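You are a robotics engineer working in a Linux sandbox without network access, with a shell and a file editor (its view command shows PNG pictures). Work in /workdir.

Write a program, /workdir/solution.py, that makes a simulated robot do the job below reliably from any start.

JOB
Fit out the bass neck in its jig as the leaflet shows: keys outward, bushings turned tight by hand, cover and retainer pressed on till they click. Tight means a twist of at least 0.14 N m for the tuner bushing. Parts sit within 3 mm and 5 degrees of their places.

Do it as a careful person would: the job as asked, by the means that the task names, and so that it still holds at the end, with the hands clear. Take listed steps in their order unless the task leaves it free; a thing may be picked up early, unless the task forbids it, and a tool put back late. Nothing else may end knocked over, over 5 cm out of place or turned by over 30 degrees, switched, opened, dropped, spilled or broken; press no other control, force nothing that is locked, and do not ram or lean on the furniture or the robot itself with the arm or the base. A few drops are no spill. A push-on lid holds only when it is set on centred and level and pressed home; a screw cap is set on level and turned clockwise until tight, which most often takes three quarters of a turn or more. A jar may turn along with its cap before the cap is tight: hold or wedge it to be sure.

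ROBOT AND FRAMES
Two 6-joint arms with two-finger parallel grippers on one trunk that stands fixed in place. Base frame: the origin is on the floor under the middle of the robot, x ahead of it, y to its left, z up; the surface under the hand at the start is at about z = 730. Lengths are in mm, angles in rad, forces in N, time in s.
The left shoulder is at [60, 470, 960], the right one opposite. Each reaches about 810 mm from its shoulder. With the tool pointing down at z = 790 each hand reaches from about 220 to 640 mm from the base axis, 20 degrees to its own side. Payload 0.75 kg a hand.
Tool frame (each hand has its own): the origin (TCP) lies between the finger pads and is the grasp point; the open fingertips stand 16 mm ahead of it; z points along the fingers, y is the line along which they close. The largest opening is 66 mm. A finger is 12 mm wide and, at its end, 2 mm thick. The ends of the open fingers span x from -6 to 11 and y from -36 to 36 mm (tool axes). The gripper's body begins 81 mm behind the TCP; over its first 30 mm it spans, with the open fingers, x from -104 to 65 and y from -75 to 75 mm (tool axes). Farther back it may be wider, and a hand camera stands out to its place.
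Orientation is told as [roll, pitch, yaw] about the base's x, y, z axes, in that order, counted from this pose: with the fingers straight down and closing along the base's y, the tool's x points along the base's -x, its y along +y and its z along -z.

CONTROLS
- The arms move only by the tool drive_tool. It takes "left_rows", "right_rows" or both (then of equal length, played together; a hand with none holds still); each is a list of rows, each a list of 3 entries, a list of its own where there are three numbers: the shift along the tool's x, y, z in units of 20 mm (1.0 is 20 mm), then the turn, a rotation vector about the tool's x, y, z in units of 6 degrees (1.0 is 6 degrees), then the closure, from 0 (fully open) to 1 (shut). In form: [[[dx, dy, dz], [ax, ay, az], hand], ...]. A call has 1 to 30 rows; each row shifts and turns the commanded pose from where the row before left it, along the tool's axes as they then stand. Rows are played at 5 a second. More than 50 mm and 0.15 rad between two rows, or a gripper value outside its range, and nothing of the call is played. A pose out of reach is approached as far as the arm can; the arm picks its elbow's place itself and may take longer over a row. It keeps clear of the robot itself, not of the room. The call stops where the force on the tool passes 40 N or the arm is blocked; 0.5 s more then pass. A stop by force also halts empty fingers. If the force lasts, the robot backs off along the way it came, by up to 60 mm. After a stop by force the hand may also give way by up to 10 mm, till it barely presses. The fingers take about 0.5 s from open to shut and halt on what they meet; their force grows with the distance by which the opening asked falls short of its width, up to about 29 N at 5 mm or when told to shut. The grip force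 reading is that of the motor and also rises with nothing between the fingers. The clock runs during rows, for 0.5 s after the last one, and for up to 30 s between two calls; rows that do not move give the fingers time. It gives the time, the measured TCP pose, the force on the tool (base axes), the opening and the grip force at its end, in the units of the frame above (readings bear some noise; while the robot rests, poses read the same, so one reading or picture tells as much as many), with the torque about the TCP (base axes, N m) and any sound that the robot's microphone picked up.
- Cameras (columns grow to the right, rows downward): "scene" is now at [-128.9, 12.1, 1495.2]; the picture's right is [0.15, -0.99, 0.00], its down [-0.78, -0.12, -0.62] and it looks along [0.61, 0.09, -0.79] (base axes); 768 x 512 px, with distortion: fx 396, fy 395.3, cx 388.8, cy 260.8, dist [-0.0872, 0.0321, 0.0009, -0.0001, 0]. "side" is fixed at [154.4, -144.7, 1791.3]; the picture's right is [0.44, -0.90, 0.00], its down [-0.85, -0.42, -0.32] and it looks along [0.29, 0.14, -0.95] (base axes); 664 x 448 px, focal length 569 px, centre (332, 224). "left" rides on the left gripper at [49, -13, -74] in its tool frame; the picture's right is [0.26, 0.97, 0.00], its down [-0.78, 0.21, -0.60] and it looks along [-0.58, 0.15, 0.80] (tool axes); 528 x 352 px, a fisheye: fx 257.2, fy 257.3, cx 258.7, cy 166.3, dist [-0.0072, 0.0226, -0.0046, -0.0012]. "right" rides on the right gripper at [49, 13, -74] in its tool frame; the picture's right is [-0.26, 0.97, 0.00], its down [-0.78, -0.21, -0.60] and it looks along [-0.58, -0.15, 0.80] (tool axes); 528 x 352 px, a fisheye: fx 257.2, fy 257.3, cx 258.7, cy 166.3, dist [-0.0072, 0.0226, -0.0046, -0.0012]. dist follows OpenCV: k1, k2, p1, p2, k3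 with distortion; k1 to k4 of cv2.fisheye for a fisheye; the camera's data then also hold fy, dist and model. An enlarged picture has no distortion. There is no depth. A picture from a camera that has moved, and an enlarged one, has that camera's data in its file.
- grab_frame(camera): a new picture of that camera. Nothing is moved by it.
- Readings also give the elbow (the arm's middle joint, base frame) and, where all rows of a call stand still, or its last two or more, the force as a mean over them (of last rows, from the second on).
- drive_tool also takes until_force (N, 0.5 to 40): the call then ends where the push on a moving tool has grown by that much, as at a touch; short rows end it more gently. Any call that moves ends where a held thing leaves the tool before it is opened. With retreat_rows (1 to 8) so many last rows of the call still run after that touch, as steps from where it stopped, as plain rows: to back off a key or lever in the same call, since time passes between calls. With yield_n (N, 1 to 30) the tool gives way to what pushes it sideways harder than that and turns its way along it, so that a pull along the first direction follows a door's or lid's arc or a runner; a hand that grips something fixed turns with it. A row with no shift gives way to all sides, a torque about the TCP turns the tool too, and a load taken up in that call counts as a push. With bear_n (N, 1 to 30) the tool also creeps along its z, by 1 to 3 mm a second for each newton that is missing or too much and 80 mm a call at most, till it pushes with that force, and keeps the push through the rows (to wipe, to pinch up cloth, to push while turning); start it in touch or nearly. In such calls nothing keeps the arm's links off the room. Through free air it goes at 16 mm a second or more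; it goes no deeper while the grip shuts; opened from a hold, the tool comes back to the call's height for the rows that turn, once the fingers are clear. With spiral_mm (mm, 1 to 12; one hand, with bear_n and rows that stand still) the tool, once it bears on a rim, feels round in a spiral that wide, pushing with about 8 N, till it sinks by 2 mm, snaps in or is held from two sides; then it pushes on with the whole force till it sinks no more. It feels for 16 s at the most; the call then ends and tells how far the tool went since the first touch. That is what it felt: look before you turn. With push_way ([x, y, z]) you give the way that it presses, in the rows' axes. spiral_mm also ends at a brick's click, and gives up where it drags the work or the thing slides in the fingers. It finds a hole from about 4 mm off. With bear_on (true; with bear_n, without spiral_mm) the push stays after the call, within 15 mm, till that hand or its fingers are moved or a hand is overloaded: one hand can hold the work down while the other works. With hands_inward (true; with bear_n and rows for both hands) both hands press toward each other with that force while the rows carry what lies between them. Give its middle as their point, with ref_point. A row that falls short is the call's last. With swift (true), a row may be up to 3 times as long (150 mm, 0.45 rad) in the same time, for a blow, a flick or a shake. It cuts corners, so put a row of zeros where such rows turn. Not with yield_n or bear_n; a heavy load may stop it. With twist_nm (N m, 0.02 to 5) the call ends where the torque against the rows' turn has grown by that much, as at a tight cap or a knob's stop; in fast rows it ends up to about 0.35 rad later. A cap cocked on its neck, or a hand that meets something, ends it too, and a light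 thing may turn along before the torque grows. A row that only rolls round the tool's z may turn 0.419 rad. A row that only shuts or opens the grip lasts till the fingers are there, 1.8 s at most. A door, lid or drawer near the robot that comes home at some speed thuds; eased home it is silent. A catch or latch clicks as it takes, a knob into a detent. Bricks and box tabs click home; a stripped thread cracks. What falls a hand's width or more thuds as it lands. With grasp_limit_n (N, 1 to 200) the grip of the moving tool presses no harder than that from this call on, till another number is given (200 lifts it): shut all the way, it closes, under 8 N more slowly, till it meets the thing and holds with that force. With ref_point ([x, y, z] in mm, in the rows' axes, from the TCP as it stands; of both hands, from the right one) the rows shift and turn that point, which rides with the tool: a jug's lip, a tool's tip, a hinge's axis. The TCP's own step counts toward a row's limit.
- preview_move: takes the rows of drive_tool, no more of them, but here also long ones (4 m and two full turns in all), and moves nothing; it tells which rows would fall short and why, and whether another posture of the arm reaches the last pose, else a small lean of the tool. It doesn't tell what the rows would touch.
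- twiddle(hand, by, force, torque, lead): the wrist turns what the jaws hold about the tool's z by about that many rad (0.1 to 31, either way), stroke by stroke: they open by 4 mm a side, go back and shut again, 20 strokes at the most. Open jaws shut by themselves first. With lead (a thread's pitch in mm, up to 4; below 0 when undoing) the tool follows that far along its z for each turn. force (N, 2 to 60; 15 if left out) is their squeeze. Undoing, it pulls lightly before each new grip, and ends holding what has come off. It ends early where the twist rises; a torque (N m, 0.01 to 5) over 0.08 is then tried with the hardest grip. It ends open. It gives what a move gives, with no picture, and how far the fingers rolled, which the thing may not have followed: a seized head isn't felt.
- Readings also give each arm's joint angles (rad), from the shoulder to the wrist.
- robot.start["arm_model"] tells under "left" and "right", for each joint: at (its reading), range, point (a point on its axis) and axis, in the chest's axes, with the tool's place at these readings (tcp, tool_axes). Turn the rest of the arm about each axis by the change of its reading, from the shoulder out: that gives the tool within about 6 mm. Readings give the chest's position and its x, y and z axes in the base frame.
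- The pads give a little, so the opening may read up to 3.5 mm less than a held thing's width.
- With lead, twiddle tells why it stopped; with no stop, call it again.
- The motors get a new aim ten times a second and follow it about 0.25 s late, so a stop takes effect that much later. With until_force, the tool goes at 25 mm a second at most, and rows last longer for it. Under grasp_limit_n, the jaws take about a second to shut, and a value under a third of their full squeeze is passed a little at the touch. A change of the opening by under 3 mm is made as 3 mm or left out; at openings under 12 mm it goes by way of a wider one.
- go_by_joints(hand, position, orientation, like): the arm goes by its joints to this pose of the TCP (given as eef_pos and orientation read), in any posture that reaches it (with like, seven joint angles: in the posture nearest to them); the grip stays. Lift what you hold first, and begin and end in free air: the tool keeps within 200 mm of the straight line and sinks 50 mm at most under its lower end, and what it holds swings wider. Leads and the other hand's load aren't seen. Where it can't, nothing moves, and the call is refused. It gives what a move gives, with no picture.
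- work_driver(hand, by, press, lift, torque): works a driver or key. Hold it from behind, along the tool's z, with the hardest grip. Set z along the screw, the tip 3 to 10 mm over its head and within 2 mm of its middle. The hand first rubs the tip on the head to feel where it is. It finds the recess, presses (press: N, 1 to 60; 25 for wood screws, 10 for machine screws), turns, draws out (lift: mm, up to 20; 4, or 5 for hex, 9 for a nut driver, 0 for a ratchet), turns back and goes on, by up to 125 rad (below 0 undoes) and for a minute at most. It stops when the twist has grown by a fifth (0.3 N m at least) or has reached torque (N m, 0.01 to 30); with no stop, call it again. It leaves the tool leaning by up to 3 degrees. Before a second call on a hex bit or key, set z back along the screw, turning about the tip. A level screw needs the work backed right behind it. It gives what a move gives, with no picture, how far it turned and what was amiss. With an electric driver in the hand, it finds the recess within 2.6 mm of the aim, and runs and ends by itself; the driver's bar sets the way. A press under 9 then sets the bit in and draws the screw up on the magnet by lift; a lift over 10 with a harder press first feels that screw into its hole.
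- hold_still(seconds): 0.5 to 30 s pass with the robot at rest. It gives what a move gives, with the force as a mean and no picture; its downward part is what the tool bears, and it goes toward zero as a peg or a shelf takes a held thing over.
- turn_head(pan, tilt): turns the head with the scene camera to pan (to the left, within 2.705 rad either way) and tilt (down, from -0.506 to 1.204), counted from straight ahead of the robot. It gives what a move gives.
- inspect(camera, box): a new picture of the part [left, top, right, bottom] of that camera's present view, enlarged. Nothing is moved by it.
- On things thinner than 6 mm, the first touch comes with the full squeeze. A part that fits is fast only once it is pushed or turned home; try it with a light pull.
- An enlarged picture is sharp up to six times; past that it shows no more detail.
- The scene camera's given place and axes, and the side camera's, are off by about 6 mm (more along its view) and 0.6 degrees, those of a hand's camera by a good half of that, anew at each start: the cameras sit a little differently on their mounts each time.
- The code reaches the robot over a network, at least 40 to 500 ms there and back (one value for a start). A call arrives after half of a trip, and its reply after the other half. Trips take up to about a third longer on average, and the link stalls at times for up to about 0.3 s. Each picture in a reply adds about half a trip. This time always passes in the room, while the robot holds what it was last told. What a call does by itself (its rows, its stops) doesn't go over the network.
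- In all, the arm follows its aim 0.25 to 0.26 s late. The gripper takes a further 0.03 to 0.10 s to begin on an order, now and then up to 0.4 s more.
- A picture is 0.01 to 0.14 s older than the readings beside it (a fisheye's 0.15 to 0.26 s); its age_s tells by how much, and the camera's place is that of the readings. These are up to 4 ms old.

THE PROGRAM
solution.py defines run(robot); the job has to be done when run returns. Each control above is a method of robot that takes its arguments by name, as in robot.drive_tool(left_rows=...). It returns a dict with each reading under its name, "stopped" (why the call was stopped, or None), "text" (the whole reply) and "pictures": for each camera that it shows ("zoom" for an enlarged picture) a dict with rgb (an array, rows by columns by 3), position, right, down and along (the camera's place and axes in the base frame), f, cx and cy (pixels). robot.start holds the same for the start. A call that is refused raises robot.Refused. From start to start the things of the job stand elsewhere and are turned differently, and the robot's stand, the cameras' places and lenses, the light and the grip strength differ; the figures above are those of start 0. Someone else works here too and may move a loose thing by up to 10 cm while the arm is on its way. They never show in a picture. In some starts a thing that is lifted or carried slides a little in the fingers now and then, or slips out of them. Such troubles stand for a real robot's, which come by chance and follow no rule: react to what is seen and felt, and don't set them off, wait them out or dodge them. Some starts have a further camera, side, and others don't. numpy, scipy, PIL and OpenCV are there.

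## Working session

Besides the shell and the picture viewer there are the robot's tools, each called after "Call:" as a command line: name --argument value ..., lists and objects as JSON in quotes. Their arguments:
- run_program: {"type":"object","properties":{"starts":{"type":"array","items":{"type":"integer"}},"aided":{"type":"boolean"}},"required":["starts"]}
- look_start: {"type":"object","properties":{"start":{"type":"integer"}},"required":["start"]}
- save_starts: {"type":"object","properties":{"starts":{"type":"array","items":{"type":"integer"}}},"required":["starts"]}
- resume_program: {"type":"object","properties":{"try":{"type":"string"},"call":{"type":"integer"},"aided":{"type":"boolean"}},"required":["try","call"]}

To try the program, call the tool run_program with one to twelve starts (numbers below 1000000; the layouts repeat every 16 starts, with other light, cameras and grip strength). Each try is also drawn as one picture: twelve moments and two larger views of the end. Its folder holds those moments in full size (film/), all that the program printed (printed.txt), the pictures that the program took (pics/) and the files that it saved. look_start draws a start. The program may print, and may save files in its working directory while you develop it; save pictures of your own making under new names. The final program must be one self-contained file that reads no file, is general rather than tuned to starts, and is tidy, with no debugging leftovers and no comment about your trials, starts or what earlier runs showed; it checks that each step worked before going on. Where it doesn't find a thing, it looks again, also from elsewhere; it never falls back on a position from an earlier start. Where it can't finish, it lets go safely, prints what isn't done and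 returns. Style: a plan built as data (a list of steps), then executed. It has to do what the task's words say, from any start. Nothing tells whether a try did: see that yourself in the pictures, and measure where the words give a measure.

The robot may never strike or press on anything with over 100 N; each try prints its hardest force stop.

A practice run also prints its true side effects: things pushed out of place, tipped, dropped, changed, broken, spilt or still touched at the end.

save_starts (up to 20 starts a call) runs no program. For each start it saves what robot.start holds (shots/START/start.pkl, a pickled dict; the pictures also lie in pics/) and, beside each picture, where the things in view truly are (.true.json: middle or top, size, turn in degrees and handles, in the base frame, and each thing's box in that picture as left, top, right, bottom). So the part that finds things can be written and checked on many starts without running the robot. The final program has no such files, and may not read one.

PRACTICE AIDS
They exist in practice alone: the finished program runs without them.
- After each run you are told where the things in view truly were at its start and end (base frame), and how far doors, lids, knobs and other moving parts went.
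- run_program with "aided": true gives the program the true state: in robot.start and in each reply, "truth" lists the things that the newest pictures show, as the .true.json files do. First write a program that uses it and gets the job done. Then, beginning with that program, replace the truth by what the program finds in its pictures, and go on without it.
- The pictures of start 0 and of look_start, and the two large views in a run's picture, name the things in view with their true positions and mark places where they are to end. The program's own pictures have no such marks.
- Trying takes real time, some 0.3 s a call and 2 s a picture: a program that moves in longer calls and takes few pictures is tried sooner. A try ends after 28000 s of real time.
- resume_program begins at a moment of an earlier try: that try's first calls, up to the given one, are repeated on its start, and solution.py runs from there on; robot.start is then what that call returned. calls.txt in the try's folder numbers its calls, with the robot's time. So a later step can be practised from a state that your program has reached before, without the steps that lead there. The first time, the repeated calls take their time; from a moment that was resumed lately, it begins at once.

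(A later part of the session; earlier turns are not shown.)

```bash
cd /workdir; cat src/d_kin.py src/e_parts.py src/f_belief.py
```

```text
# ---------------------------------------------------------------- kinematics

SIDE = {"left": -1, "right": 1}
DOWN = np.diag([-1.0, 1.0, -1.0])
UPPER_ARM, FOREARM, HAND = np.array([59.55, 0, 300.0]), 300.0, 199.7
JOINT_LOW = np.array([-2.9, -1.65, 0.2, -2.9, 0.25, -2.85])
JOINT_HIGH = np.array([2.9, 1.208, 2.95, 2.9, 2.05, 2.85])
HAND_POINTS = np.array([[0, 0, -HAND], [-34, 48, -75], [-34, -48, -75], [25, 0, -70], [0, 0, 0]])
COLUMN_RADII, STAND_FRONT, STAND_TOP = np.array([92.0, 115, 115, 133, 90]), 206.0, 858.0


def shoulder(hand):
    return np.array([60.0, -470.0 * SIDE[hand], 960.0])


def chain(hand, q):
    """The tool's pose at these joint angles, with each joint's axis and a point on it."""
    s, base = SIDE[hand], shoulder(hand)
    R0 = rz(s * q[0])
    R1 = R0 @ ry(q[1])
    R2 = R1 @ ry(q[2])
    R3 = R2 @ rz(s * q[3])
    R5 = R3 @ ry(q[4]) @ rz(s * q[5])
    elbow = base + R1 @ UPPER_ARM
    wrist = elbow + R2[:, 2] * FOREARM
    axes = np.array([s * Z, R0[:, 1], R0[:, 1], s * R2[:, 2], R3[:, 1], s * R5[:, 2]])
    return pose(R5, wrist + R5[:, 2] * HAND), axes, np.array([base, base, elbow, wrist, wrist, wrist])


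def joints_for(hand, T):
    """The joint angles for tool poses, elbow up, and how far each wrist is from the shoulder."""
    s, R = SIDE[hand], T[..., :3, :3]
    w = T[..., :3, 3] - R[..., 2] * HAND - shoulder(hand)
    turn, out = np.arctan2(w[..., 1], w[..., 0]), np.hypot(w[..., 0], w[..., 1])
    stretch, upper, crook = np.hypot(out, w[..., 2]), length(UPPER_ARM), np.arctan2(UPPER_ARM[0], UPPER_ARM[2])
    bend = np.arccos(np.clip((stretch ** 2 - upper ** 2 - FOREARM ** 2) / (2 * upper * FOREARM), -1, 1))
    slope = np.arctan2(out, w[..., 2]) + np.arctan2(upper * np.sin(bend), FOREARM + upper * np.cos(bend))
    c, d, e, f = (v[..., None] for v in (np.cos(turn), np.sin(turn), np.cos(slope), np.sin(slope)))
    radial, second = c * R[..., 0, :] + d * R[..., 1, :], c * R[..., 1, :] - d * R[..., 0, :]
    first, third = e * radial - f * R[..., 2, :], f * radial + e * R[..., 2, :]
    return np.stack([s * turn, slope - bend - crook, bend + crook, s * np.arctan2(second[..., 2], first[..., 2]),
                     np.arccos(np.clip(third[..., 2], -1, 1)), s * np.arctan2(third[..., 1], -third[..., 0])], -1), stretch


def elbow_room(hand, T):
    """How far a hand at these poses keeps from its shoulder's column and from the robot's stand."""
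    points = np.swapaxes(T[..., :3, :3] @ HAND_POINTS.T, -1, -2) + T[..., None, :3, 3]
    column = np.linalg.norm((points - shoulder(hand))[..., :2], axis=-1) - COLUMN_RADII
    return np.minimum(column, np.maximum(points[..., 0] - STAND_FRONT, points[..., 2] - STAND_TOP)).min(-1)


def jacobian(hand, q, point):
    _, axes, origins = chain(hand, q)
    return np.vstack([np.cross(axes, point - origins).T, axes.T])


def mount(hand):
    """The hand camera's nominal pose in the tool frame."""
    s = SIDE[hand]
    along = unit(np.array([-0.5767, -0.154 * s, 0.8023]))
    right = unit(np.cross(Z, along) * -1)
    return pose(np.c_[right, np.cross(along, right), along], (49, 13 * s, -74))


def tool_reading(reply, hand):
    roll, pitch, yaw = reply[hand + "_orientation"]
    return pose(rz(yaw) @ ry(pitch) @ rx(roll) @ DOWN, reply[hand + "_eef_pos"])


def tool_at(point, yaw=0.0, tilt=0.0):
    """The fingers point down, tipped by tilt toward the heading yaw."""
    return pose(rz(yaw) @ ry(-tilt) @ DOWN, point)
# --------------------------------------------------------------------- parts
# The kit's frame has its origin on the mat under the middle of the neck as it is delivered,
# y along the neck toward its heel and x toward the jig.

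TABLE_Z = -10.0
MAT = (-64.0, 457.0, -488.0, 348.0)
JIG_X, POCKET_Z, PLATE_Z, NECK_Z = 145.85, 12.0, 16.3, 27.0
HEAD_Z, SLOT_Z, BOARD_Z, NECK_BALANCE = 15.2, 21.7, 27.0, 22.0
FACE_Z = NECK_Z + HEAD_Z
HOLES = [(23.0, -200.3), (23.0, -252.3), (23.0, -304.3), (-23.0, -238.3), (-23.0, -290.3)]
NUT_Y, COVER_Y, RETAINER_XY = -123.0, -162.2, (-13.0, -200.3)
POST_TOP, WASHER_Z, TUBE_Z, HEX_Z, TAB_Z, PIN_Z = 51.5, 2.0, 10.5, 16.8, 6.5, 8.7
WASHER_PEGS = [(72.0, 6.0 + 56 * k) for k in range(5)]
BUSHING_PEGS = [(64.0, -392.2), (108.0, -448.2), (152.0, -392.2), (196.0, -448.2), (240.0, -392.2)]
NUT_TRAY, COVER_FRAME, RETAINER_BLOCK = (-8.0, -392.2), (-16.0, -448.2), (42.0, -448.2)
LEAFLET = np.vstack([ring(rectangle(266, 455, -436, -6), 0), ring(rectangle(418, 455, -436, -6), 268)])
UNSEEN = (0, 0, 0)


def around(centre, half_x, half_y, radius=0.0):
    return rectangle(centre[0] - half_x, centre[0] + half_x, centre[1] - half_y, centre[1] + half_y, radius)


def hexagon(across):
    a = np.arange(6) * np.pi / 3
    return across / np.sqrt(3) * np.c_[np.cos(a), np.sin(a)]


def kit_shape():
    """The mat with its holders, the jig and the leaflet."""
    shape = Shape(2.5)
    shape.prism(rectangle(-120, 700, -1000, 900), TABLE_Z - 40, TABLE_Z, UNSEEN)
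    shape.prism(rectangle(*MAT), TABLE_Z, 0, (0, 0, 0.3))
    shape.prism(rectangle(JIG_X - 37.6, JIG_X + 37.6, -188, 325, 6), 0, POCKET_Z, (0, 0, 0.4))
    shape.prism(rectangle(JIG_X - 45.9, JIG_X + 45.9, -330.2, -178.3, 6), 0, PLATE_Z, (0, 0, 1), 1)
    for x, y in HOLES:
        shape.mark(around((JIG_X + x, y - np.sign(x) * 2.5), 13.35, 15.85), PLATE_Z, bright=-1)
    shape.prism(rectangle(JIG_X - 32, JIG_X + 32, 270.3, 314.9), POCKET_Z, NECK_Z, (0.5, 0.5, 1))
    wall = np.array([[31.2, POCKET_Z], [38.1, POCKET_Z], [38.1, 40.4], [34.5, 40.4], [31.2, 36.4]])
    for s, ends in ((1, (312.2, 273.2)), (-1, (273.2, 312.2))):
        shape.loft(*[np.c_[JIG_X + s * wall[:, 0], np.full(5, y), wall[:, 1]] for y in ends])
    shape.prism(around(NUT_TRAY, 28.4, 8.95, 2), 0, 4.4, (0, 0, 1), 1)
    shape.prism(around(COVER_FRAME, 7, 13.5, 1), 0, 9.3, UNSEEN)
    shape.prism(around(RETAINER_BLOCK, 6.95, 6.95, 2), 0, 9.3, (0, 0, 1), 1)
    for x, y in BUSHING_PEGS:
        shape.prism(circle(4.1, x, y, 12), 0, 7.9, (0, 0.5, 1), 1)
    for x, y in WASHER_PEGS:
        shape.prism(circle(7.2, x, y, 12), 0, 8, UNSEEN).prism(circle(5.05, x, y, 12), 8, 11.2, (0, 0, 1), 1)
    return shape.loft(*np.split(LEAFLET, 2), UNSEEN).done()


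def neck_half_width(y):
    return 22.4 + 8.0 * (y + 119.9) / 449.2


def neck_shape():
    shape = Shape(2.5)
    tip = rounded([[-41.7, -310.5], [41.7, -331], [41.7, -179], [-41.7, -205.3]], 6)[:10]
    outline = np.vstack([tip, [[41.7, -179], [22.6, -145.3], [-22.6, -145.3], [-41.7, -205.3]]])
    shape.prism(outline, 0, HEAD_Z, (0, 0, 1))
    for x, y in HOLES:
        shape.mark(circle(7.33, x, y), HEAD_Z, bright=-1)
    shape.mark(circle(2.3, *RETAINER_XY, 12), HEAD_Z, bright=-1).mark(around((0, COVER_Y), 3.8, 9.35), HEAD_Z, bright=-1)
    shape.loft(ring(rectangle(-22.6, 22.6, -145.3, -126.1), HEAD_Z), ring(rectangle(-22.5, 22.5, -129, -126.1), 25), UNSEEN)
    shape.prism(rectangle(-22.5, 22.5, -145.3, -119.9), 0, HEAD_Z, UNSEEN)
    shape.prism(rectangle(-22.5, 22.5, -126.1, -119.9), HEAD_Z, SLOT_Z, UNSEEN)
    shape.prism(np.array([[-22.3, -119.9], [22.3, -119.9], [30.3, 329.3], [-30.3, 329.3]]), 0, BOARD_Z, (0, 0, 0.4))
    for y in -120.1 + 635.4 * (1 - 2 ** (-np.arange(1, 22) / 12)):
        w = neck_half_width(y) - 1.5
        for s in (1, -1):
            shape.line((-w, y + 1.05 * s, BOARD_Z + 0.7), (w, y + 1.05 * s, BOARD_Z + 0.7), Z, Z, weight=0.4, bright=-s)
    return shape.done()


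def tuner_shape():
    """Its origin is under the post; the key points along x."""
    def shaft(radius, x0, x1):
        return [np.c_[np.full(12, x), circle(radius, -11.4, 9, 12)] for x in (x0, x1)]

    key = np.array([[31.8, -6.6], [47, -15.1], [55.5, -12.1], [55.5, 12.1], [47, 15.1], [31.8, 6.6]]) - (0, 11.4)
    shape = Shape(1.5)
    shape.prism(circle(12.9, n=32), 0, 15, (0.3, 0.3, 1)).prism(rectangle(-12.8, 12.8, -17.9, -5.2, 2.5), 0, 15, (0.3, 0.3, 1))
    shape.prism(circle(6.8), 15, 18.7, (0.3, 0, 0.5)).prism(circle(4.6), 18.7, 40, (0, 1, 0))
    shape.prism(circle(3.6), 40, 47, UNSEEN).prism(circle(4.7), 47, 50.5, (0, 1, 0.5))
    shape.loft(ring(circle(4.7), 50.5), ring(circle(3.6), POST_TOP), (0, 0, 1))
    shape.loft(*shaft(4.2, 12, 16.7), (0, 0.5, 0.3)).loft(*shaft(2.5, 16.7, 33), (0, 0.5, 0))
    return shape.prism(rounded(key, 3), 6.5, 11.4, (0.2, 0, 1)).done()


def washer_shape():
    shape = Shape(1.0).prism(circle(10.75, n=32), 0, 1.5, (0.3, 0, 0.5))
    shape.loft(ring(circle(10.75, n=32), 1.5), ring(circle(10.25, n=32), WASHER_Z), (0, 0, 1))
    return shape.mark(circle(6.3), WASHER_Z).done()


def bushing_shape():
    shape = Shape(1.0).prism(circle(5.9), 0, TUBE_Z, (0.5, 0.5, 0)).prism(hexagon(18.9), TUBE_Z, HEX_Z, (0.5, 0.3, 1))
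    shape.prism(circle(9.3), HEX_Z, 17.4, (0, 0, 1))
    return shape.mark(circle(5.0), 17.4).mark(circle(5.0), 0, face=-Z).done()


def nut_shape():
    shape = Shape(1.0).prism(around((0, 0), 22.5, 2.5), 0, 9, (0.5, 0.5, 1))
    for x, side in itertools.product(np.arange(-2, 3) * 9.0, (1, -1)):
        shape.line((x + 0.7 * side, -2.5, 9), (x + 0.7 * side, 2.5, 9), Z, Z)
    return shape.done()


def cover_shape():
    """Its wide end points along y."""
    def outline(less):
        narrow, wide, half = 5.85 - less, 10.8 - less, 15.4 - less
        return rounded([[-narrow, -half], [narrow, -half], [wide, half], [-wide, half]], 2.5 - less)

    shape = Shape(1.0).prism(around((0, 0), 2.8, 8.4), 0, TAB_Z, (0.5, 0.5, 0))
    shape.prism(outline(0), TAB_Z, 9.7, (1, 0, 0.3))
    return shape.loft(ring(outline(0), 9.7), ring(outline(0.6), 10.3), (0, 0, 0.7)).done()


def retainer_shape():
    shape = Shape(1.0).prism(circle(2.0, n=12), 0, PIN_Z, (0.5, 1, 0)).prism(circle(4.6, n=16), PIN_Z, 11.4, (0.7, 0.5, 0))
    shape.prism(circle(8.0), 11.4, 17.2, (1, 1, 0.5))
    return shape.loft(ring(circle(8.0), 17.2), ring(circle(7.0), 18.4), (0, 0, 1)).done()


def finger_shape(side):
    """One finger in the tool's frame, with the hand shut."""
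    def section(x0, x1, y0, y1, z):
        return ring(rectangle(x0, x1, *sorted((side * y0, side * y1))), z)

    shape = Shape(1.5).loft(section(-21.7, 19.3, 5.5, 27, -40), section(-1.5, 8.9, 0, 0.7, 16), (0, 1, 1))
    return shape.loft(section(-29, 27, 7, 30, -81), section(-29, 27, 5.5, 27, -40), UNSEEN).done()


def palm_shape():
    """The gripper's body and its camera in the tool's frame, with some room round them."""
    shape = Shape(12).prism(rectangle(-108, 69, -79, 79), -200, -77)
    return shape.prism(rectangle(30, 72, -36, 36), -77, -63).done()


SHAPES = {"kit": kit_shape(), "neck": neck_shape(), "tuner": tuner_shape(), "washer": washer_shape(),
          "bushing": bushing_shape(), "nut": nut_shape(), "cover": cover_shape(), "retainer": retainer_shape(),
          "finger": finger_shape(1), "thumb": finger_shape(-1), "palm": palm_shape()}
# -------------------------------------------------------------------- belief


class Belief:
    """Poses and errors, six numbers each, that are estimated together by a Kalman filter."""

    def __init__(self):
        self.values, self.slots, self.cov = {}, {}, np.zeros((0, 0))

    def __getitem__(self, key):
        return self.values[key]

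    def set(self, key, value, cov):
        if key not in self.slots:
            self.slots[key] = slice(len(self.cov), len(self.cov) + 6)
            self.cov = np.pad(self.cov, (0, 6))
        self.values[key] = np.array(value, float)
        self.fade(key, 0.0, cov)

    def forget(self, key):
        gone = np.r_[self.slots.pop(key)]
        del self.values[key]
        self.cov = np.delete(np.delete(self.cov, gone, 0), gone, 1)
        self.slots = {key: slice(6 * k, 6 * k + 6) for k, key in enumerate(self.slots)}

    def fade(self, key, kept, cov):
        """Keep only a share of what is known about an entry, and add new doubt."""
        slot = self.slots[key]
        self.cov[slot] *= kept
        self.cov[:, slot] *= kept
        self.cov[slot, slot] += cov

    def matrix(self, slopes):
        H = np.zeros((6, len(self.cov)))
        for key, slope in slopes.items():
            H[:, self.slots[key]] = slope
        return H

    def doubt(self, slopes):
        """The covariance of a twist that depends on the entries by these slopes."""
        H = self.matrix(slopes)
        return H @ self.cov @ H.T

    def learn(self, slopes, information, drive):
        H = self.matrix(slopes)
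        gain = self.cov @ H.T @ np.linalg.inv(np.eye(6) + information @ H @ self.cov @ H.T)
        change = gain @ drive
        self.cov = self.cov - gain @ information @ H @ self.cov
        self.cov = (self.cov + self.cov.T) / 2
        for key, slot in self.slots.items():
            value = self.values[key]
            self.values[key] = nudged(value, change[slot]) if value.ndim == 2 else value + change[slot]
```

```bash
cd /workdir; cat src/g_arm.py src/h_cell.py
```

```text
# ---------------------------------------------------------------------- arms

STIFFNESS = np.array([205.0, 205.0, 205.0, 150.0, 150.0, 150.0]) * 1000
OPENING, REACH = 66.0, 597.0
LOCAL_DOUBT = spread(0.25, 0.25, 0.08, 0.08)


class Trouble(Exception):
    """A step did not go as planned."""


def droop(hand, q):
    """How far the aim has to lead each joint to hold it, and how much more to move it."""
    T, axes, origins = chain(hand, q)
    weight = np.zeros(6)
    for mass, centre, n in ((0.8, origins[1:3].mean(0), 2), (0.9, origins[2:4].mean(0), 3),
                            (0.9, apply(T, (-8, 0, -115)), 6)):
        weight[:n] += (np.cross(centre - origins[:n], (0, 0, -9.81e-3 * mass)) * axes[:n]).sum(1)
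    sag = np.array([0, -3, 0, 0, 0, 0]) - np.array([0, 2.65, 1.5, 6, 6, 0]) * weight
    friction = np.array([2.2, 10 + 1.2 * abs(weight[1]), 4.5, 2.5, 2.5, 2.5])
    return sag / 1000, friction / 1000


class Arm:
    """One arm. Poses are true ones in the kit's frame; aim is the robot's commanded pose."""

    def __init__(self, robot, hand, belief):
        self.robot, self.hand, self.belief = robot, hand, belief
        self.aim = tool_reading(robot.start, hand)
        self.q = joints_for(hand, self.aim)[0]
        self.trim = np.zeros(6)
        self.load = np.zeros(6)
        self.closure = self.phase = 0.0
        self.held, self.clicks = None, 0
        self.parked = self.synced = False
        self.start_over(np.eye(4))
        self.read(robot.start)

    def read(self, reply):
        before, self.reply = self.q, reply
        self.q = joints_for(self.hand, tool_reading(reply, self.hand))[0]
        self.width = reply[self.hand + "_gripper_width"]
        self.force = np.array(reply.get(self.hand + "_mean force", reply[self.hand + "_ft_force"]))
        self.moment = np.array(reply[self.hand + "_moment"])
        self.clicks += bool(re.search("heard.*(snap|click)", reply.get("text", "")))
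        kept = np.exp(-length(self.q - before) / 0.8)
        self.trim *= kept
        self.belief.values[self.hand, "local"] *= kept
        self.belief.fade((self.hand, "local"), kept, (1 - kept ** 2) * LOCAL_DOUBT)

    def start_over(self, base):
        """Take a rough pose of the robot's base; it and the arm's errors are yet to be learnt."""
        hand, A = self.hand, carry(apply(base, shoulder(self.hand)), base[:3, 3])
        self.belief.set((hand, "base"), base, A @ spread(9, 8, 0.15, 0.7) @ A.T)
        self.belief.set((hand, "joints"), np.zeros(6), np.diag([0.018, 0.008, 0.008, 0.055, 0.05, 0.05]) ** 2)
        self.belief.set((hand, "mount"), mount(hand), spread(3.5, 3.5, 0.45, 0.45))
        self.belief.set((hand, "local"), np.zeros(6), LOCAL_DOUBT)
        self.oriented = False

    @property
    def base(self):
        return self.belief[self.hand, "base"]

    def heading(self, point):
        out = point - apply(self.base, shoulder(self.hand))
        return np.arctan2(out[1], out[0])

    def place_of(self, q):
        T = self.base @ chain(self.hand, q + self.belief[self.hand, "joints"])[0]
        return nudged(T, self.belief[self.hand, "local"])

    @property
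    def tool(self):
        return self.place_of(self.q)

    def joints(self, T):
        """The joint readings at which the tool is truly at T."""
        q, stretch = joints_for(self.hand, inv(self.base) @ nudged(T, -self.belief[self.hand, "local"]))
        if stretch > REACH + 8:
            raise Trouble("a place is out of reach")
        return q - self.belief[self.hand, "joints"]

    def strain(self, T):
        """How awkward these tool poses are for the arm: 0 for easy, inf for out of reach."""
        T = inv(self.base) @ T
        q, stretch = joints_for(self.hand, T)
        q, room = q - self.belief[self.hand, "joints"], elbow_room(self.hand, T)
        slack = np.minimum(q - JOINT_LOW, JOINT_HIGH - q).min(-1)
        cost = ((np.maximum(0, stretch - 560) / 40) ** 2 + (np.maximum(0, 0.35 - slack) / 0.35) ** 2
                + (np.maximum(0, 45 - room) / 25) ** 2 + 0.05 * q[..., 3] ** 2 + 0.03 * q[..., 5] ** 2)
        return np.where((stretch < REACH - 2) & (slack > 0) & (room > 15), cost, np.inf)

    def slopes(self, point):
        """How the tool's twist about a point depends on the entries of the belief."""
        base, hand = self.base, self.hand
        by_joints = jacobian(hand, self.q + self.belief[hand, "joints"], apply(inv(base), point))
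        return {(hand, "base"): carry(base[:3, 3], point), (hand, "joints"): both(base[:3, :3]) @ by_joints,
                (hand, "local"): carry(self.tool[:3, 3], point)}

    def lead(self, q, way, wrench=0.0):
        """The aim that takes the joints to q from the given sides, exerting a wrench at the tool."""
        sag, friction = droop(self.hand, q)
        J = both(self.base[:3, :3]) @ jacobian(self.hand, q, chain(self.hand, q)[0][:3, 3])
        return chain(self.hand, q + sag + way * friction + self.trim + J.T @ (self.load + wrench) / STIFFNESS)[0]

    def rows_to(self, aims):
        rows = []
        for aim in aims:
            step = inv(self.aim) @ aim
            shift, turn = step[:3, 3], rotvec(step[:3, :3])
            n = int(max(length(shift) / 49, length(turn) / 0.148)) + 1
            rows += [[(rot(-turn * k / n) @ shift / n / 20).tolist(), (turn / n / (6 * DEG)).tolist(), self.closure]
                     for k in range(n)]
            self.aim = aim
        return rows

    def play(self, aims, **options):
        """Play the rows through these aims; True if a stop that was asked for ended them."""
        rows = self.rows_to(aims)
        for k in range(0, len(rows), 30):
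            self.read(self.robot.drive_tool(**{self.hand + "_rows": rows[k:k + 30]}, **options))
            why = self.reply["stopped"] or next((key for key in self.reply if "out of reach" in key), None)
            if why:
                self.aim, self.synced = tool_reading(self.reply, self.hand), False
                if "asked" not in why:
                    raise Trouble(why)
                way = [between(a, b, share) for a, b in zip(aims, aims[1:]) for share in np.arange(8) / 8]
                self.aim = min(way, key=lambda aim: length(gap(aim, self.aim)[3:]))
                return True
        return False

    def follow(self, path, wrench=0.0, width=None, **options):
        """Go through these joint angles, one a row, and ease the joints; first set the fingers to a width."""
        ways = np.clip(np.diff([self.q, *path], axis=0) / 0.001, -1, 1)
        aims = [self.lead(q, way, wrench) for q, way in zip(path, ways)]
        if width is not None:
            self.closure = float(np.clip(1 - width / OPENING, 0, 1))
            aims.insert(0, self.aim)
        return self.play(aims + [aims[-1], self.lead(path[-1], 0.0, wrench)], **options)

    def line(self, T, step, start=None):
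        """The joint angles along a straight move, with so many millimetres to a row."""
        start = self.tool if start is None else start
        twist = gap(start, T)
        n = int(max(length(twist[:3]) / step, length(twist[3:]) / min(0.12, step / 150))) + 1
        return [self.joints(nudged(start, k / n * twist)) for k in range(1, n + 1)]

    def raised(self, T, height):
        """The joint angles for T lifted by a height, drawn in where the arm is too short for that."""
        T = shifted(T, height * Z)
        out = apply(T, -HAND * Z) - apply(self.base, shoulder(self.hand))
        return self.joints(shifted(T, -unit(out) * max(0.0, length(out) - REACH) * (height > 0)))

    def paced(self, corners, step):
        """Joint angles, one a row, along a way through these, with a gentle start and end."""
        dense = np.vstack([np.linspace(a, b, 8, endpoint=False) for a, b in zip(corners, corners[1:])] + [corners[-1]])
        poses = [chain(self.hand, q)[0] for q in dense]
        rows = np.cumsum([0] + [max(length(twist[:3]) / step, length(twist[3:]) / min(0.135, step / 200)) + 1e-6
                                for twist in map(gap, poses, poses[1:])])
        counts = np.arange(1, int(rows[-1]) + 4)
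        marks = np.cumsum(np.minimum(2.6, np.minimum(counts, counts[::-1])))
        return np.array([np.interp(marks / marks[-1] * rows[-1], rows, angles) for angles in dense.T]).T

    def move(self, T, step=15.0, **options):
        """Go straight to T, aiming a little past it in height because the joints stop short."""
        past = np.clip((T[2, 3] - self.tool[2, 3]) / 8, -1.0, 1.0)
        self.follow(self.line(shifted(T, past * Z), step), **options)

    def settle(self, T, tolerance=0.7, tries=5, point=(0, 0, 0)):
        """Get a point of the tool to its place at T, by short runs from above that unstick the joints."""
        q = self.joints(T)
        inward = unit((apply(self.base, shoulder(self.hand)) - T[:3, 3]) * (1, 1, 0))
        back = self.joints(shifted(T, 5 * inward + 4 * np.cross(Z, inward) + 8 * Z))
        for n in range(tries + 1):
            miss = apply(T, point) - apply(self.tool, point)
            if n == tries or (length(miss * (1, 1, 0.5)) < tolerance and length(gap(self.tool, T)[3:]) < 0.02):
                return length(miss[:2])
            self.follow([back + (q - back) * share for share in (0, 0.35, 0.7, 1)])
            self.trim += np.clip(q - self.q, -0.01, 0.01) / (n + 1.7)

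    def stir(self, T, radius, wrench):
        """Spiral out from T and back in the level plane while exerting a wrench."""
        self.phase += 2.4
        shares = (0.4, 0.6, 0.8, 1, 1, 1, 0.8, 0.6, 0.4, 0.2, 0)
        self.follow([self.joints(shifted(T, radius * share * rz(self.phase + 1.3 * k) @ X))
                     for k, share in enumerate(shares)], wrench)

    def wiggle(self, T, radius, wrench):
        """Go to and fro across T in the level plane, on ever new lines, while exerting a wrench."""
        self.phase += 0.7
        tips = [radius * rz(self.phase + 2.75 * k) @ X for k in range(7)] + [np.zeros(3)]
        self.follow([self.joints(shifted(T, tip)) for tip in np.repeat(tips, 2, 0)], wrench)

    def grip(self, width, force=200):
        """Open or close the fingers where the arm stands."""
        self.closure = float(np.clip(1 - width / OPENING, 0, 1))
        self.play([self.aim] * (3 if width else 5), grasp_limit_n=force)

    def jump(self, T):
        """Go by the joints to T, which also makes the commanded pose known exactly."""
        aim = self.lead(self.joints(T), 0.0)
        angles = Rotation.from_matrix(aim[:3, :3] @ DOWN).as_euler("xyz")
        self.read(self.robot.go_by_joints(hand=self.hand, position=aim[:3, 3].tolist(), orientation=angles.tolist()))
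        self.aim, self.synced = aim, True
# ------------------------------------------------------------ the workplace

PARKING = {"left": tool_at((300, 600, 950), 0.3), "right": tool_at((300, -640, 950), -0.3)}
LANDMARKS = {"left": np.array([JIG_X - 60, 270, 20]), "right": np.array([JIG_X, -270, 16])}
STANCES = ((130, 0, 0), (100, 30, 10), (80, -60, 0), (70, -30, 40), (70, 60, 35), (70, 90, -10), (80, -90, 20))


def fingers_at(width):
    """Each finger's shape with its pose in the tool's frame."""
    return [(SHAPES["finger"], at(0, width / 2, 0)), (SHAPES["thumb"], at(0, -width / 2, 0))]


def hand_at(width):
    return fingers_at(width) + [(SHAPES["palm"], np.eye(4))]


def room_between(one, T, two, U, cap):
    """About how far apart two shapes are at these poses, if less than cap."""
    if length(apply(T, one.middle) - apply(U, two.middle)) > one.radius + two.radius + cap:
        return cap
    relative = inv(U) @ T
    cap = two.clearance(apply(relative, one.corners), cap).min()
    return one.clearance(apply(inv(relative), two.corners), cap).min()


class Thing:
    """Something whose pose the belief holds: in the kit's frame, or in that of the hand that has it."""

    def __init__(self, kind, belief, T, cov):
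        self.kind, self.shape, self.belief = kind, SHAPES[kind], belief
        self.fitted = self.sure = False
        self.put(T, cov)

    def put(self, T, cov, holder=None):
        self.holder = holder
        self.belief.set(self, T, cov)

    @property
    def T(self):
        return self.holder.tool @ self.belief[self] if self.holder else self.belief[self]

    @property
    def centre(self):
        return apply(self.T, self.shape.middle)


class Cell:
    """The robot with what it knows of the kit."""

    def __init__(self, robot):
        self.robot, self.belief = robot, Belief()
        self.arms = {hand: Arm(robot, hand, self.belief) for hand in SIDE}
        self.kit = Thing("kit", self.belief, np.eye(4), spread(0.03, 0.03, 0.01, 0.01))
        self.things, self.kit_place = [self.kit], None

    def parts(self, kind, fitted=False):
        return [thing for thing in self.things if thing.kind == kind and thing.fitted == fitted]

    def room(self, tool, width, own=None, carried=False, cap=25.0):
        """How near a hand comes to anything but its own part, which it may be carrying."""
        movers = hand_at(width) + ([(own.shape, self.belief[own])] if carried else [])
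        for thing in self.things:
            if thing is not own:
                T = thing.T
                for shape, place in movers:
                    cap = room_between(shape, tool @ place, thing.shape, T, cap)
        return cap

    def roomy(self, places, part):
        """The poses of those level places that have room for a part."""
        probes = np.vstack([ring(circle(r, n=16), h) for r in (1.0, 12.0, 24.0) for h in (8.0, 25.0)])
        return [at(*place) for place in places
                if all(thing.shape.clearance(apply(inv(thing.T), probes + place), 8.0).min() > 6
                       for thing in self.things if thing is not part)]

    def travel(self, arm, T, step=45.0):
        """Take a hand to T by the lowest way that is clear, after the other has made room."""
        for other in self.arms.values():
            if other is not arm and not other.parked:
                self.park(other)
        self.cross(arm, T, step)
        arm.parked = False

    def park(self, arm):
        if self.kit_place is not None:
            self.cross(arm, arm.base @ PARKING[arm.hand])
        arm.jump(arm.base @ PARKING[arm.hand])
        arm.parked = True

    def park_both(self):
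        for arm in self.arms.values():
            if not arm.parked:
                self.park(arm)

    def allow_drift(self, size):
        """The mat and what is fitted may have crept by about so many millimetres."""
        for arm in self.arms.values():
            self.belief.fade((arm.hand, "base"), 1.0, about(np.zeros(3), arm.base, np.array([1, 1, 0.1, 0, 0, 0.1]) * size))
        for thing in self.things:
            if thing.fitted:
                self.belief.fade(thing, 1.0, spread(0.15, 0.1, 0.02, 0.03))

    def cross(self, arm, T, step=45.0):
        def room(tool):
            return self.room(tool, arm.width, arm.held, bool(arm.held))

        ends = [arm.tool, T]
        least = [room(end) - 1.0 for end in ends]
        rises = [next((h for h in range(0, 60, 8) if room(shifted(end, h * Z)) > 14), 60) for end in ends]
        near = length(gap(*ends) * (1, 1, 0, 100, 100, 100)) < 8
        best = (-np.inf, None)
        for level in (-50, 70, 100, 140, 200, 280, 360):
            tops = [arm.raised(end, max(rise * (not near), level - end[2, 3])) for end, rise in zip(ends, rises)]
            corners = [arm.q, *tops, arm.joints(T)]
            spare = np.inf
            for tool in map(arm.place_of, arm.paced(corners, 20.0)):
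                need = min([20.0] + [start + 0.15 * length(tool[:3, 3] - end[:3, 3]) for start, end in zip(least, ends)])
                spare = min(spare, room(tool) - need, elbow_room(arm.hand, inv(arm.base) @ tool) - 12)
            best = max(best, (spare, corners), key=lambda way: way[0])
            if spare >= 0:
                break
        arm.follow(arm.paced(best[1], step))
        if not arm.synced:
            arm.jump(T)

    def easiest(self, arms, poses_for, fits):
        """The arm and pose that cost least, of those that pass a test; poses_for gives an arm's poses and costs."""
        options = []
        for arm in arms:
            poses, costs = poses_for(arm)
            options += [(cost, arm, T) for T, cost in zip(poses, costs + arm.strain(poses) + arm.parked) if cost < np.inf]
        for _, arm, T in sorted(options, key=lambda option: option[0]):
            if fits(T):
                return arm, T
        raise Trouble("a place is out of reach")

    def vantage(self, target, distance=60.0, swing=0.0, tilt=-10.0, arms=None, lowest=0.0):
        """An arm and a clear pose from which its camera looks at a point, if possible swung and tilted so."""
        def poses_for(arm):
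            grid = np.array(list(itertools.product(range(-90, 91, 15), range(-30, 56, 5), (0, 30, 70))))
            poses = [tool_at(target, arm.heading(target) + a * DEG, b * DEG) @ at(20 + 0.4 * (distance + c), 0, -distance - c)
                     for a, b, c in grid]
            return np.array(poses), (((grid - (swing, tilt, 0)) / (30, 15, 25)) ** 2).sum(1)

        return self.easiest(arms or self.arms.values(), poses_for,
                            lambda T: self.room(shifted(T, -lowest * Z), OPENING) > 18)

    def hand_view(self, arm, target, size):
        """A picture from a hand's camera: so many pixels round a target, enlarged, or with no size, all."""
        if size is None:
            reply = self.robot.grab_frame(camera=arm.hand)
        else:
            whole = View(self.robot.start["pictures"][arm.hand])
            whole.T = arm.tool @ self.belief[arm.hand, "mount"]
            middle = np.clip(whole.project(target), size / 2, whole.size - size / 2)
            box = np.r_[middle - size / 2, middle + size / 2].round().astype(int)
            reply = self.robot.inspect(camera=arm.hand, box=box.tolist())
        return self.placed(View(next(iter(reply["pictures"].values()))), arm)

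    def placed(self, view, arm):
        nominal = chain(arm.hand, arm.q)[0] @ mount(arm.hand)
        view.arm, view.turn = arm, pose(nominal[:3, :3].T @ view.T[:3, :3])
        self.aim_view(view)
        return view

    def aim_view(self, view):
        """Give a hand's picture its best known pose and blank out the fingers."""
        arm = view.arm
        view.T = arm.tool @ self.belief[arm.hand, "mount"] @ view.turn
        view.blind[:] = 0
        for shape, place in fingers_at(arm.width):
            for _, _, corners in shape.solids:
                view.blank(apply(arm.tool @ place, corners))

    def seen_slopes(self, view, thing):
        """How the place at which a view shows a thing depends on the entries of the belief."""
        arm, point = view.arm, thing.T[:3, 3]
        slopes = {thing: both(thing.holder.tool[:3, :3]) if thing.holder else np.eye(6),
                  (arm.hand, "mount"): -carry(view.eye, point) @ both(arm.tool[:3, :3])}
        for mover, sign in ((arm, -1), (thing.holder, 1)):
            for key, slope in (mover.slopes(point) if mover else {}).items():
                slopes[key] = slopes.get(key, 0) + sign * slope
        return slopes

    def measure(self, view, thing, least=0.4, slide=None, shape=None):
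        """Look for a thing where it is expected, or as far off as it may have slid, and learn from it."""
        slopes, prior = self.seen_slopes(view, thing), thing.T
        cov = self.belief.doubt(slopes) + spread(0.03, 0.03, 0.01, 0.01)
        others = [(other.shape, other.T) for other in self.things if other is not thing]
        fit = match(view, shape or thing.shape, prior, cov, others)
        if slide is not None and fit.score < 0.85:
            wider = cov + slopes[thing] @ slide @ slopes[thing].T
            other = match(view, thing.shape, prior, wider, others)
            if other.score > max(least, fit.score + 0.07):
                fit, cov = other, wider
                self.belief.fade(thing, 1.0, slide)
        fit.found = fit.score > least and fit.span > 120
        if fit.found:
            ray, error = np.r_[fit.T[:3, 3] - view.eye, 0, 0, 0], 0.15 / thing.shape.radius
            trust = np.linalg.inv(np.eye(6) + fit.information @ (np.outer(ray, ray) + np.diag([0, 0, 0, 9, 9, 1])) * error ** 2)
            drive = (fit.information + np.linalg.inv(3 * cov)) @ gap(prior, fit.T)
            self.belief.learn(slopes, trust @ fit.information, trust @ drive)
            self.aim_view(view)
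        return fit

    def bearings(self, arm, target, size=220, but=None):
        """Take a picture toward a point and learn from the fixed things in it where the hand is."""
        view = self.hand_view(arm, target, size)
        for thing in self.things:
            near = thing.kind == "tuner" and thing.fitted and length((thing.T[:3, 3] - target)[:2]) < 20
            if (near or thing.kind in ("kit", "neck")) and thing is not but:
                self.measure(view, thing, 0.55)
        return view

    def look(self, arm, target, part, slide=None, size=220):
        """Whether a picture toward a point shows the part."""
        view = self.bearings(arm, target, size, part)
        return self.measure(view, part, 0.55 if part.kind == "neck" else 0.4, slide).found

    def face(self, target, *stance, arms=None):
        """Take a hand to a vantage on a point."""
        arm, T = self.vantage(target, *stance, arms=arms)
        arm.closure = 0.0
        self.travel(arm, T)
        return arm

    def visit(self, target, *stance, arms=None, size=220):
        return self.bearings(self.face(target, *stance, arms=arms), target, size)

    def measure_fingers(self, arm):
        """Learn from the open fingers how the camera sits on the hand."""
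        shape = joined(fingers_at(arm.width))
        view = self.hand_view(arm, apply(arm.tool, (2, 0, 0)), 264)
        view.T, view.blind[:] = self.belief[arm.hand, "mount"] @ view.turn, 0
        slopes = {(arm.hand, "mount"): -carry(view.eye, np.zeros(3))}
        cov = self.belief.doubt(slopes)
        fit = max((refine(view, shape, at(*shift), np.eye(4), cov, blurs=(8.0, 4.0, 2.0, 1.0))
                   for shift in itertools.product((-3.5, 0, 3.5), repeat=3)), key=lambda fit: fit.score)
        self.belief.learn(slopes, fit.information, (fit.information + np.linalg.inv(cov)) @ gap(np.eye(4), fit.T))

    def orient(self, arm):
        """Learn an arm's errors by looking at the jig and the neck from many sides."""
        scene = joined([(thing.shape, thing.T) for thing in self.things if thing.kind in ("kit", "neck")])
        target, found = LANDMARKS[arm.hand], []
        arm.start_over(inv(self.kit_place))
        arm.grip(OPENING)
        self.measure_fingers(arm)
        for stance in STANCES:
            self.face(target, *stance, arms=[arm])
            view = self.hand_view(arm, target, None if sum(found) < 2 else 340)
            found.append(self.measure(view, self.kit, 0.55, shape=scene).found)
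            if found.count(False) > 2:
                raise Trouble(f"the {arm.hand} hand's camera does not make out the jig")
        arm.oriented = True
```

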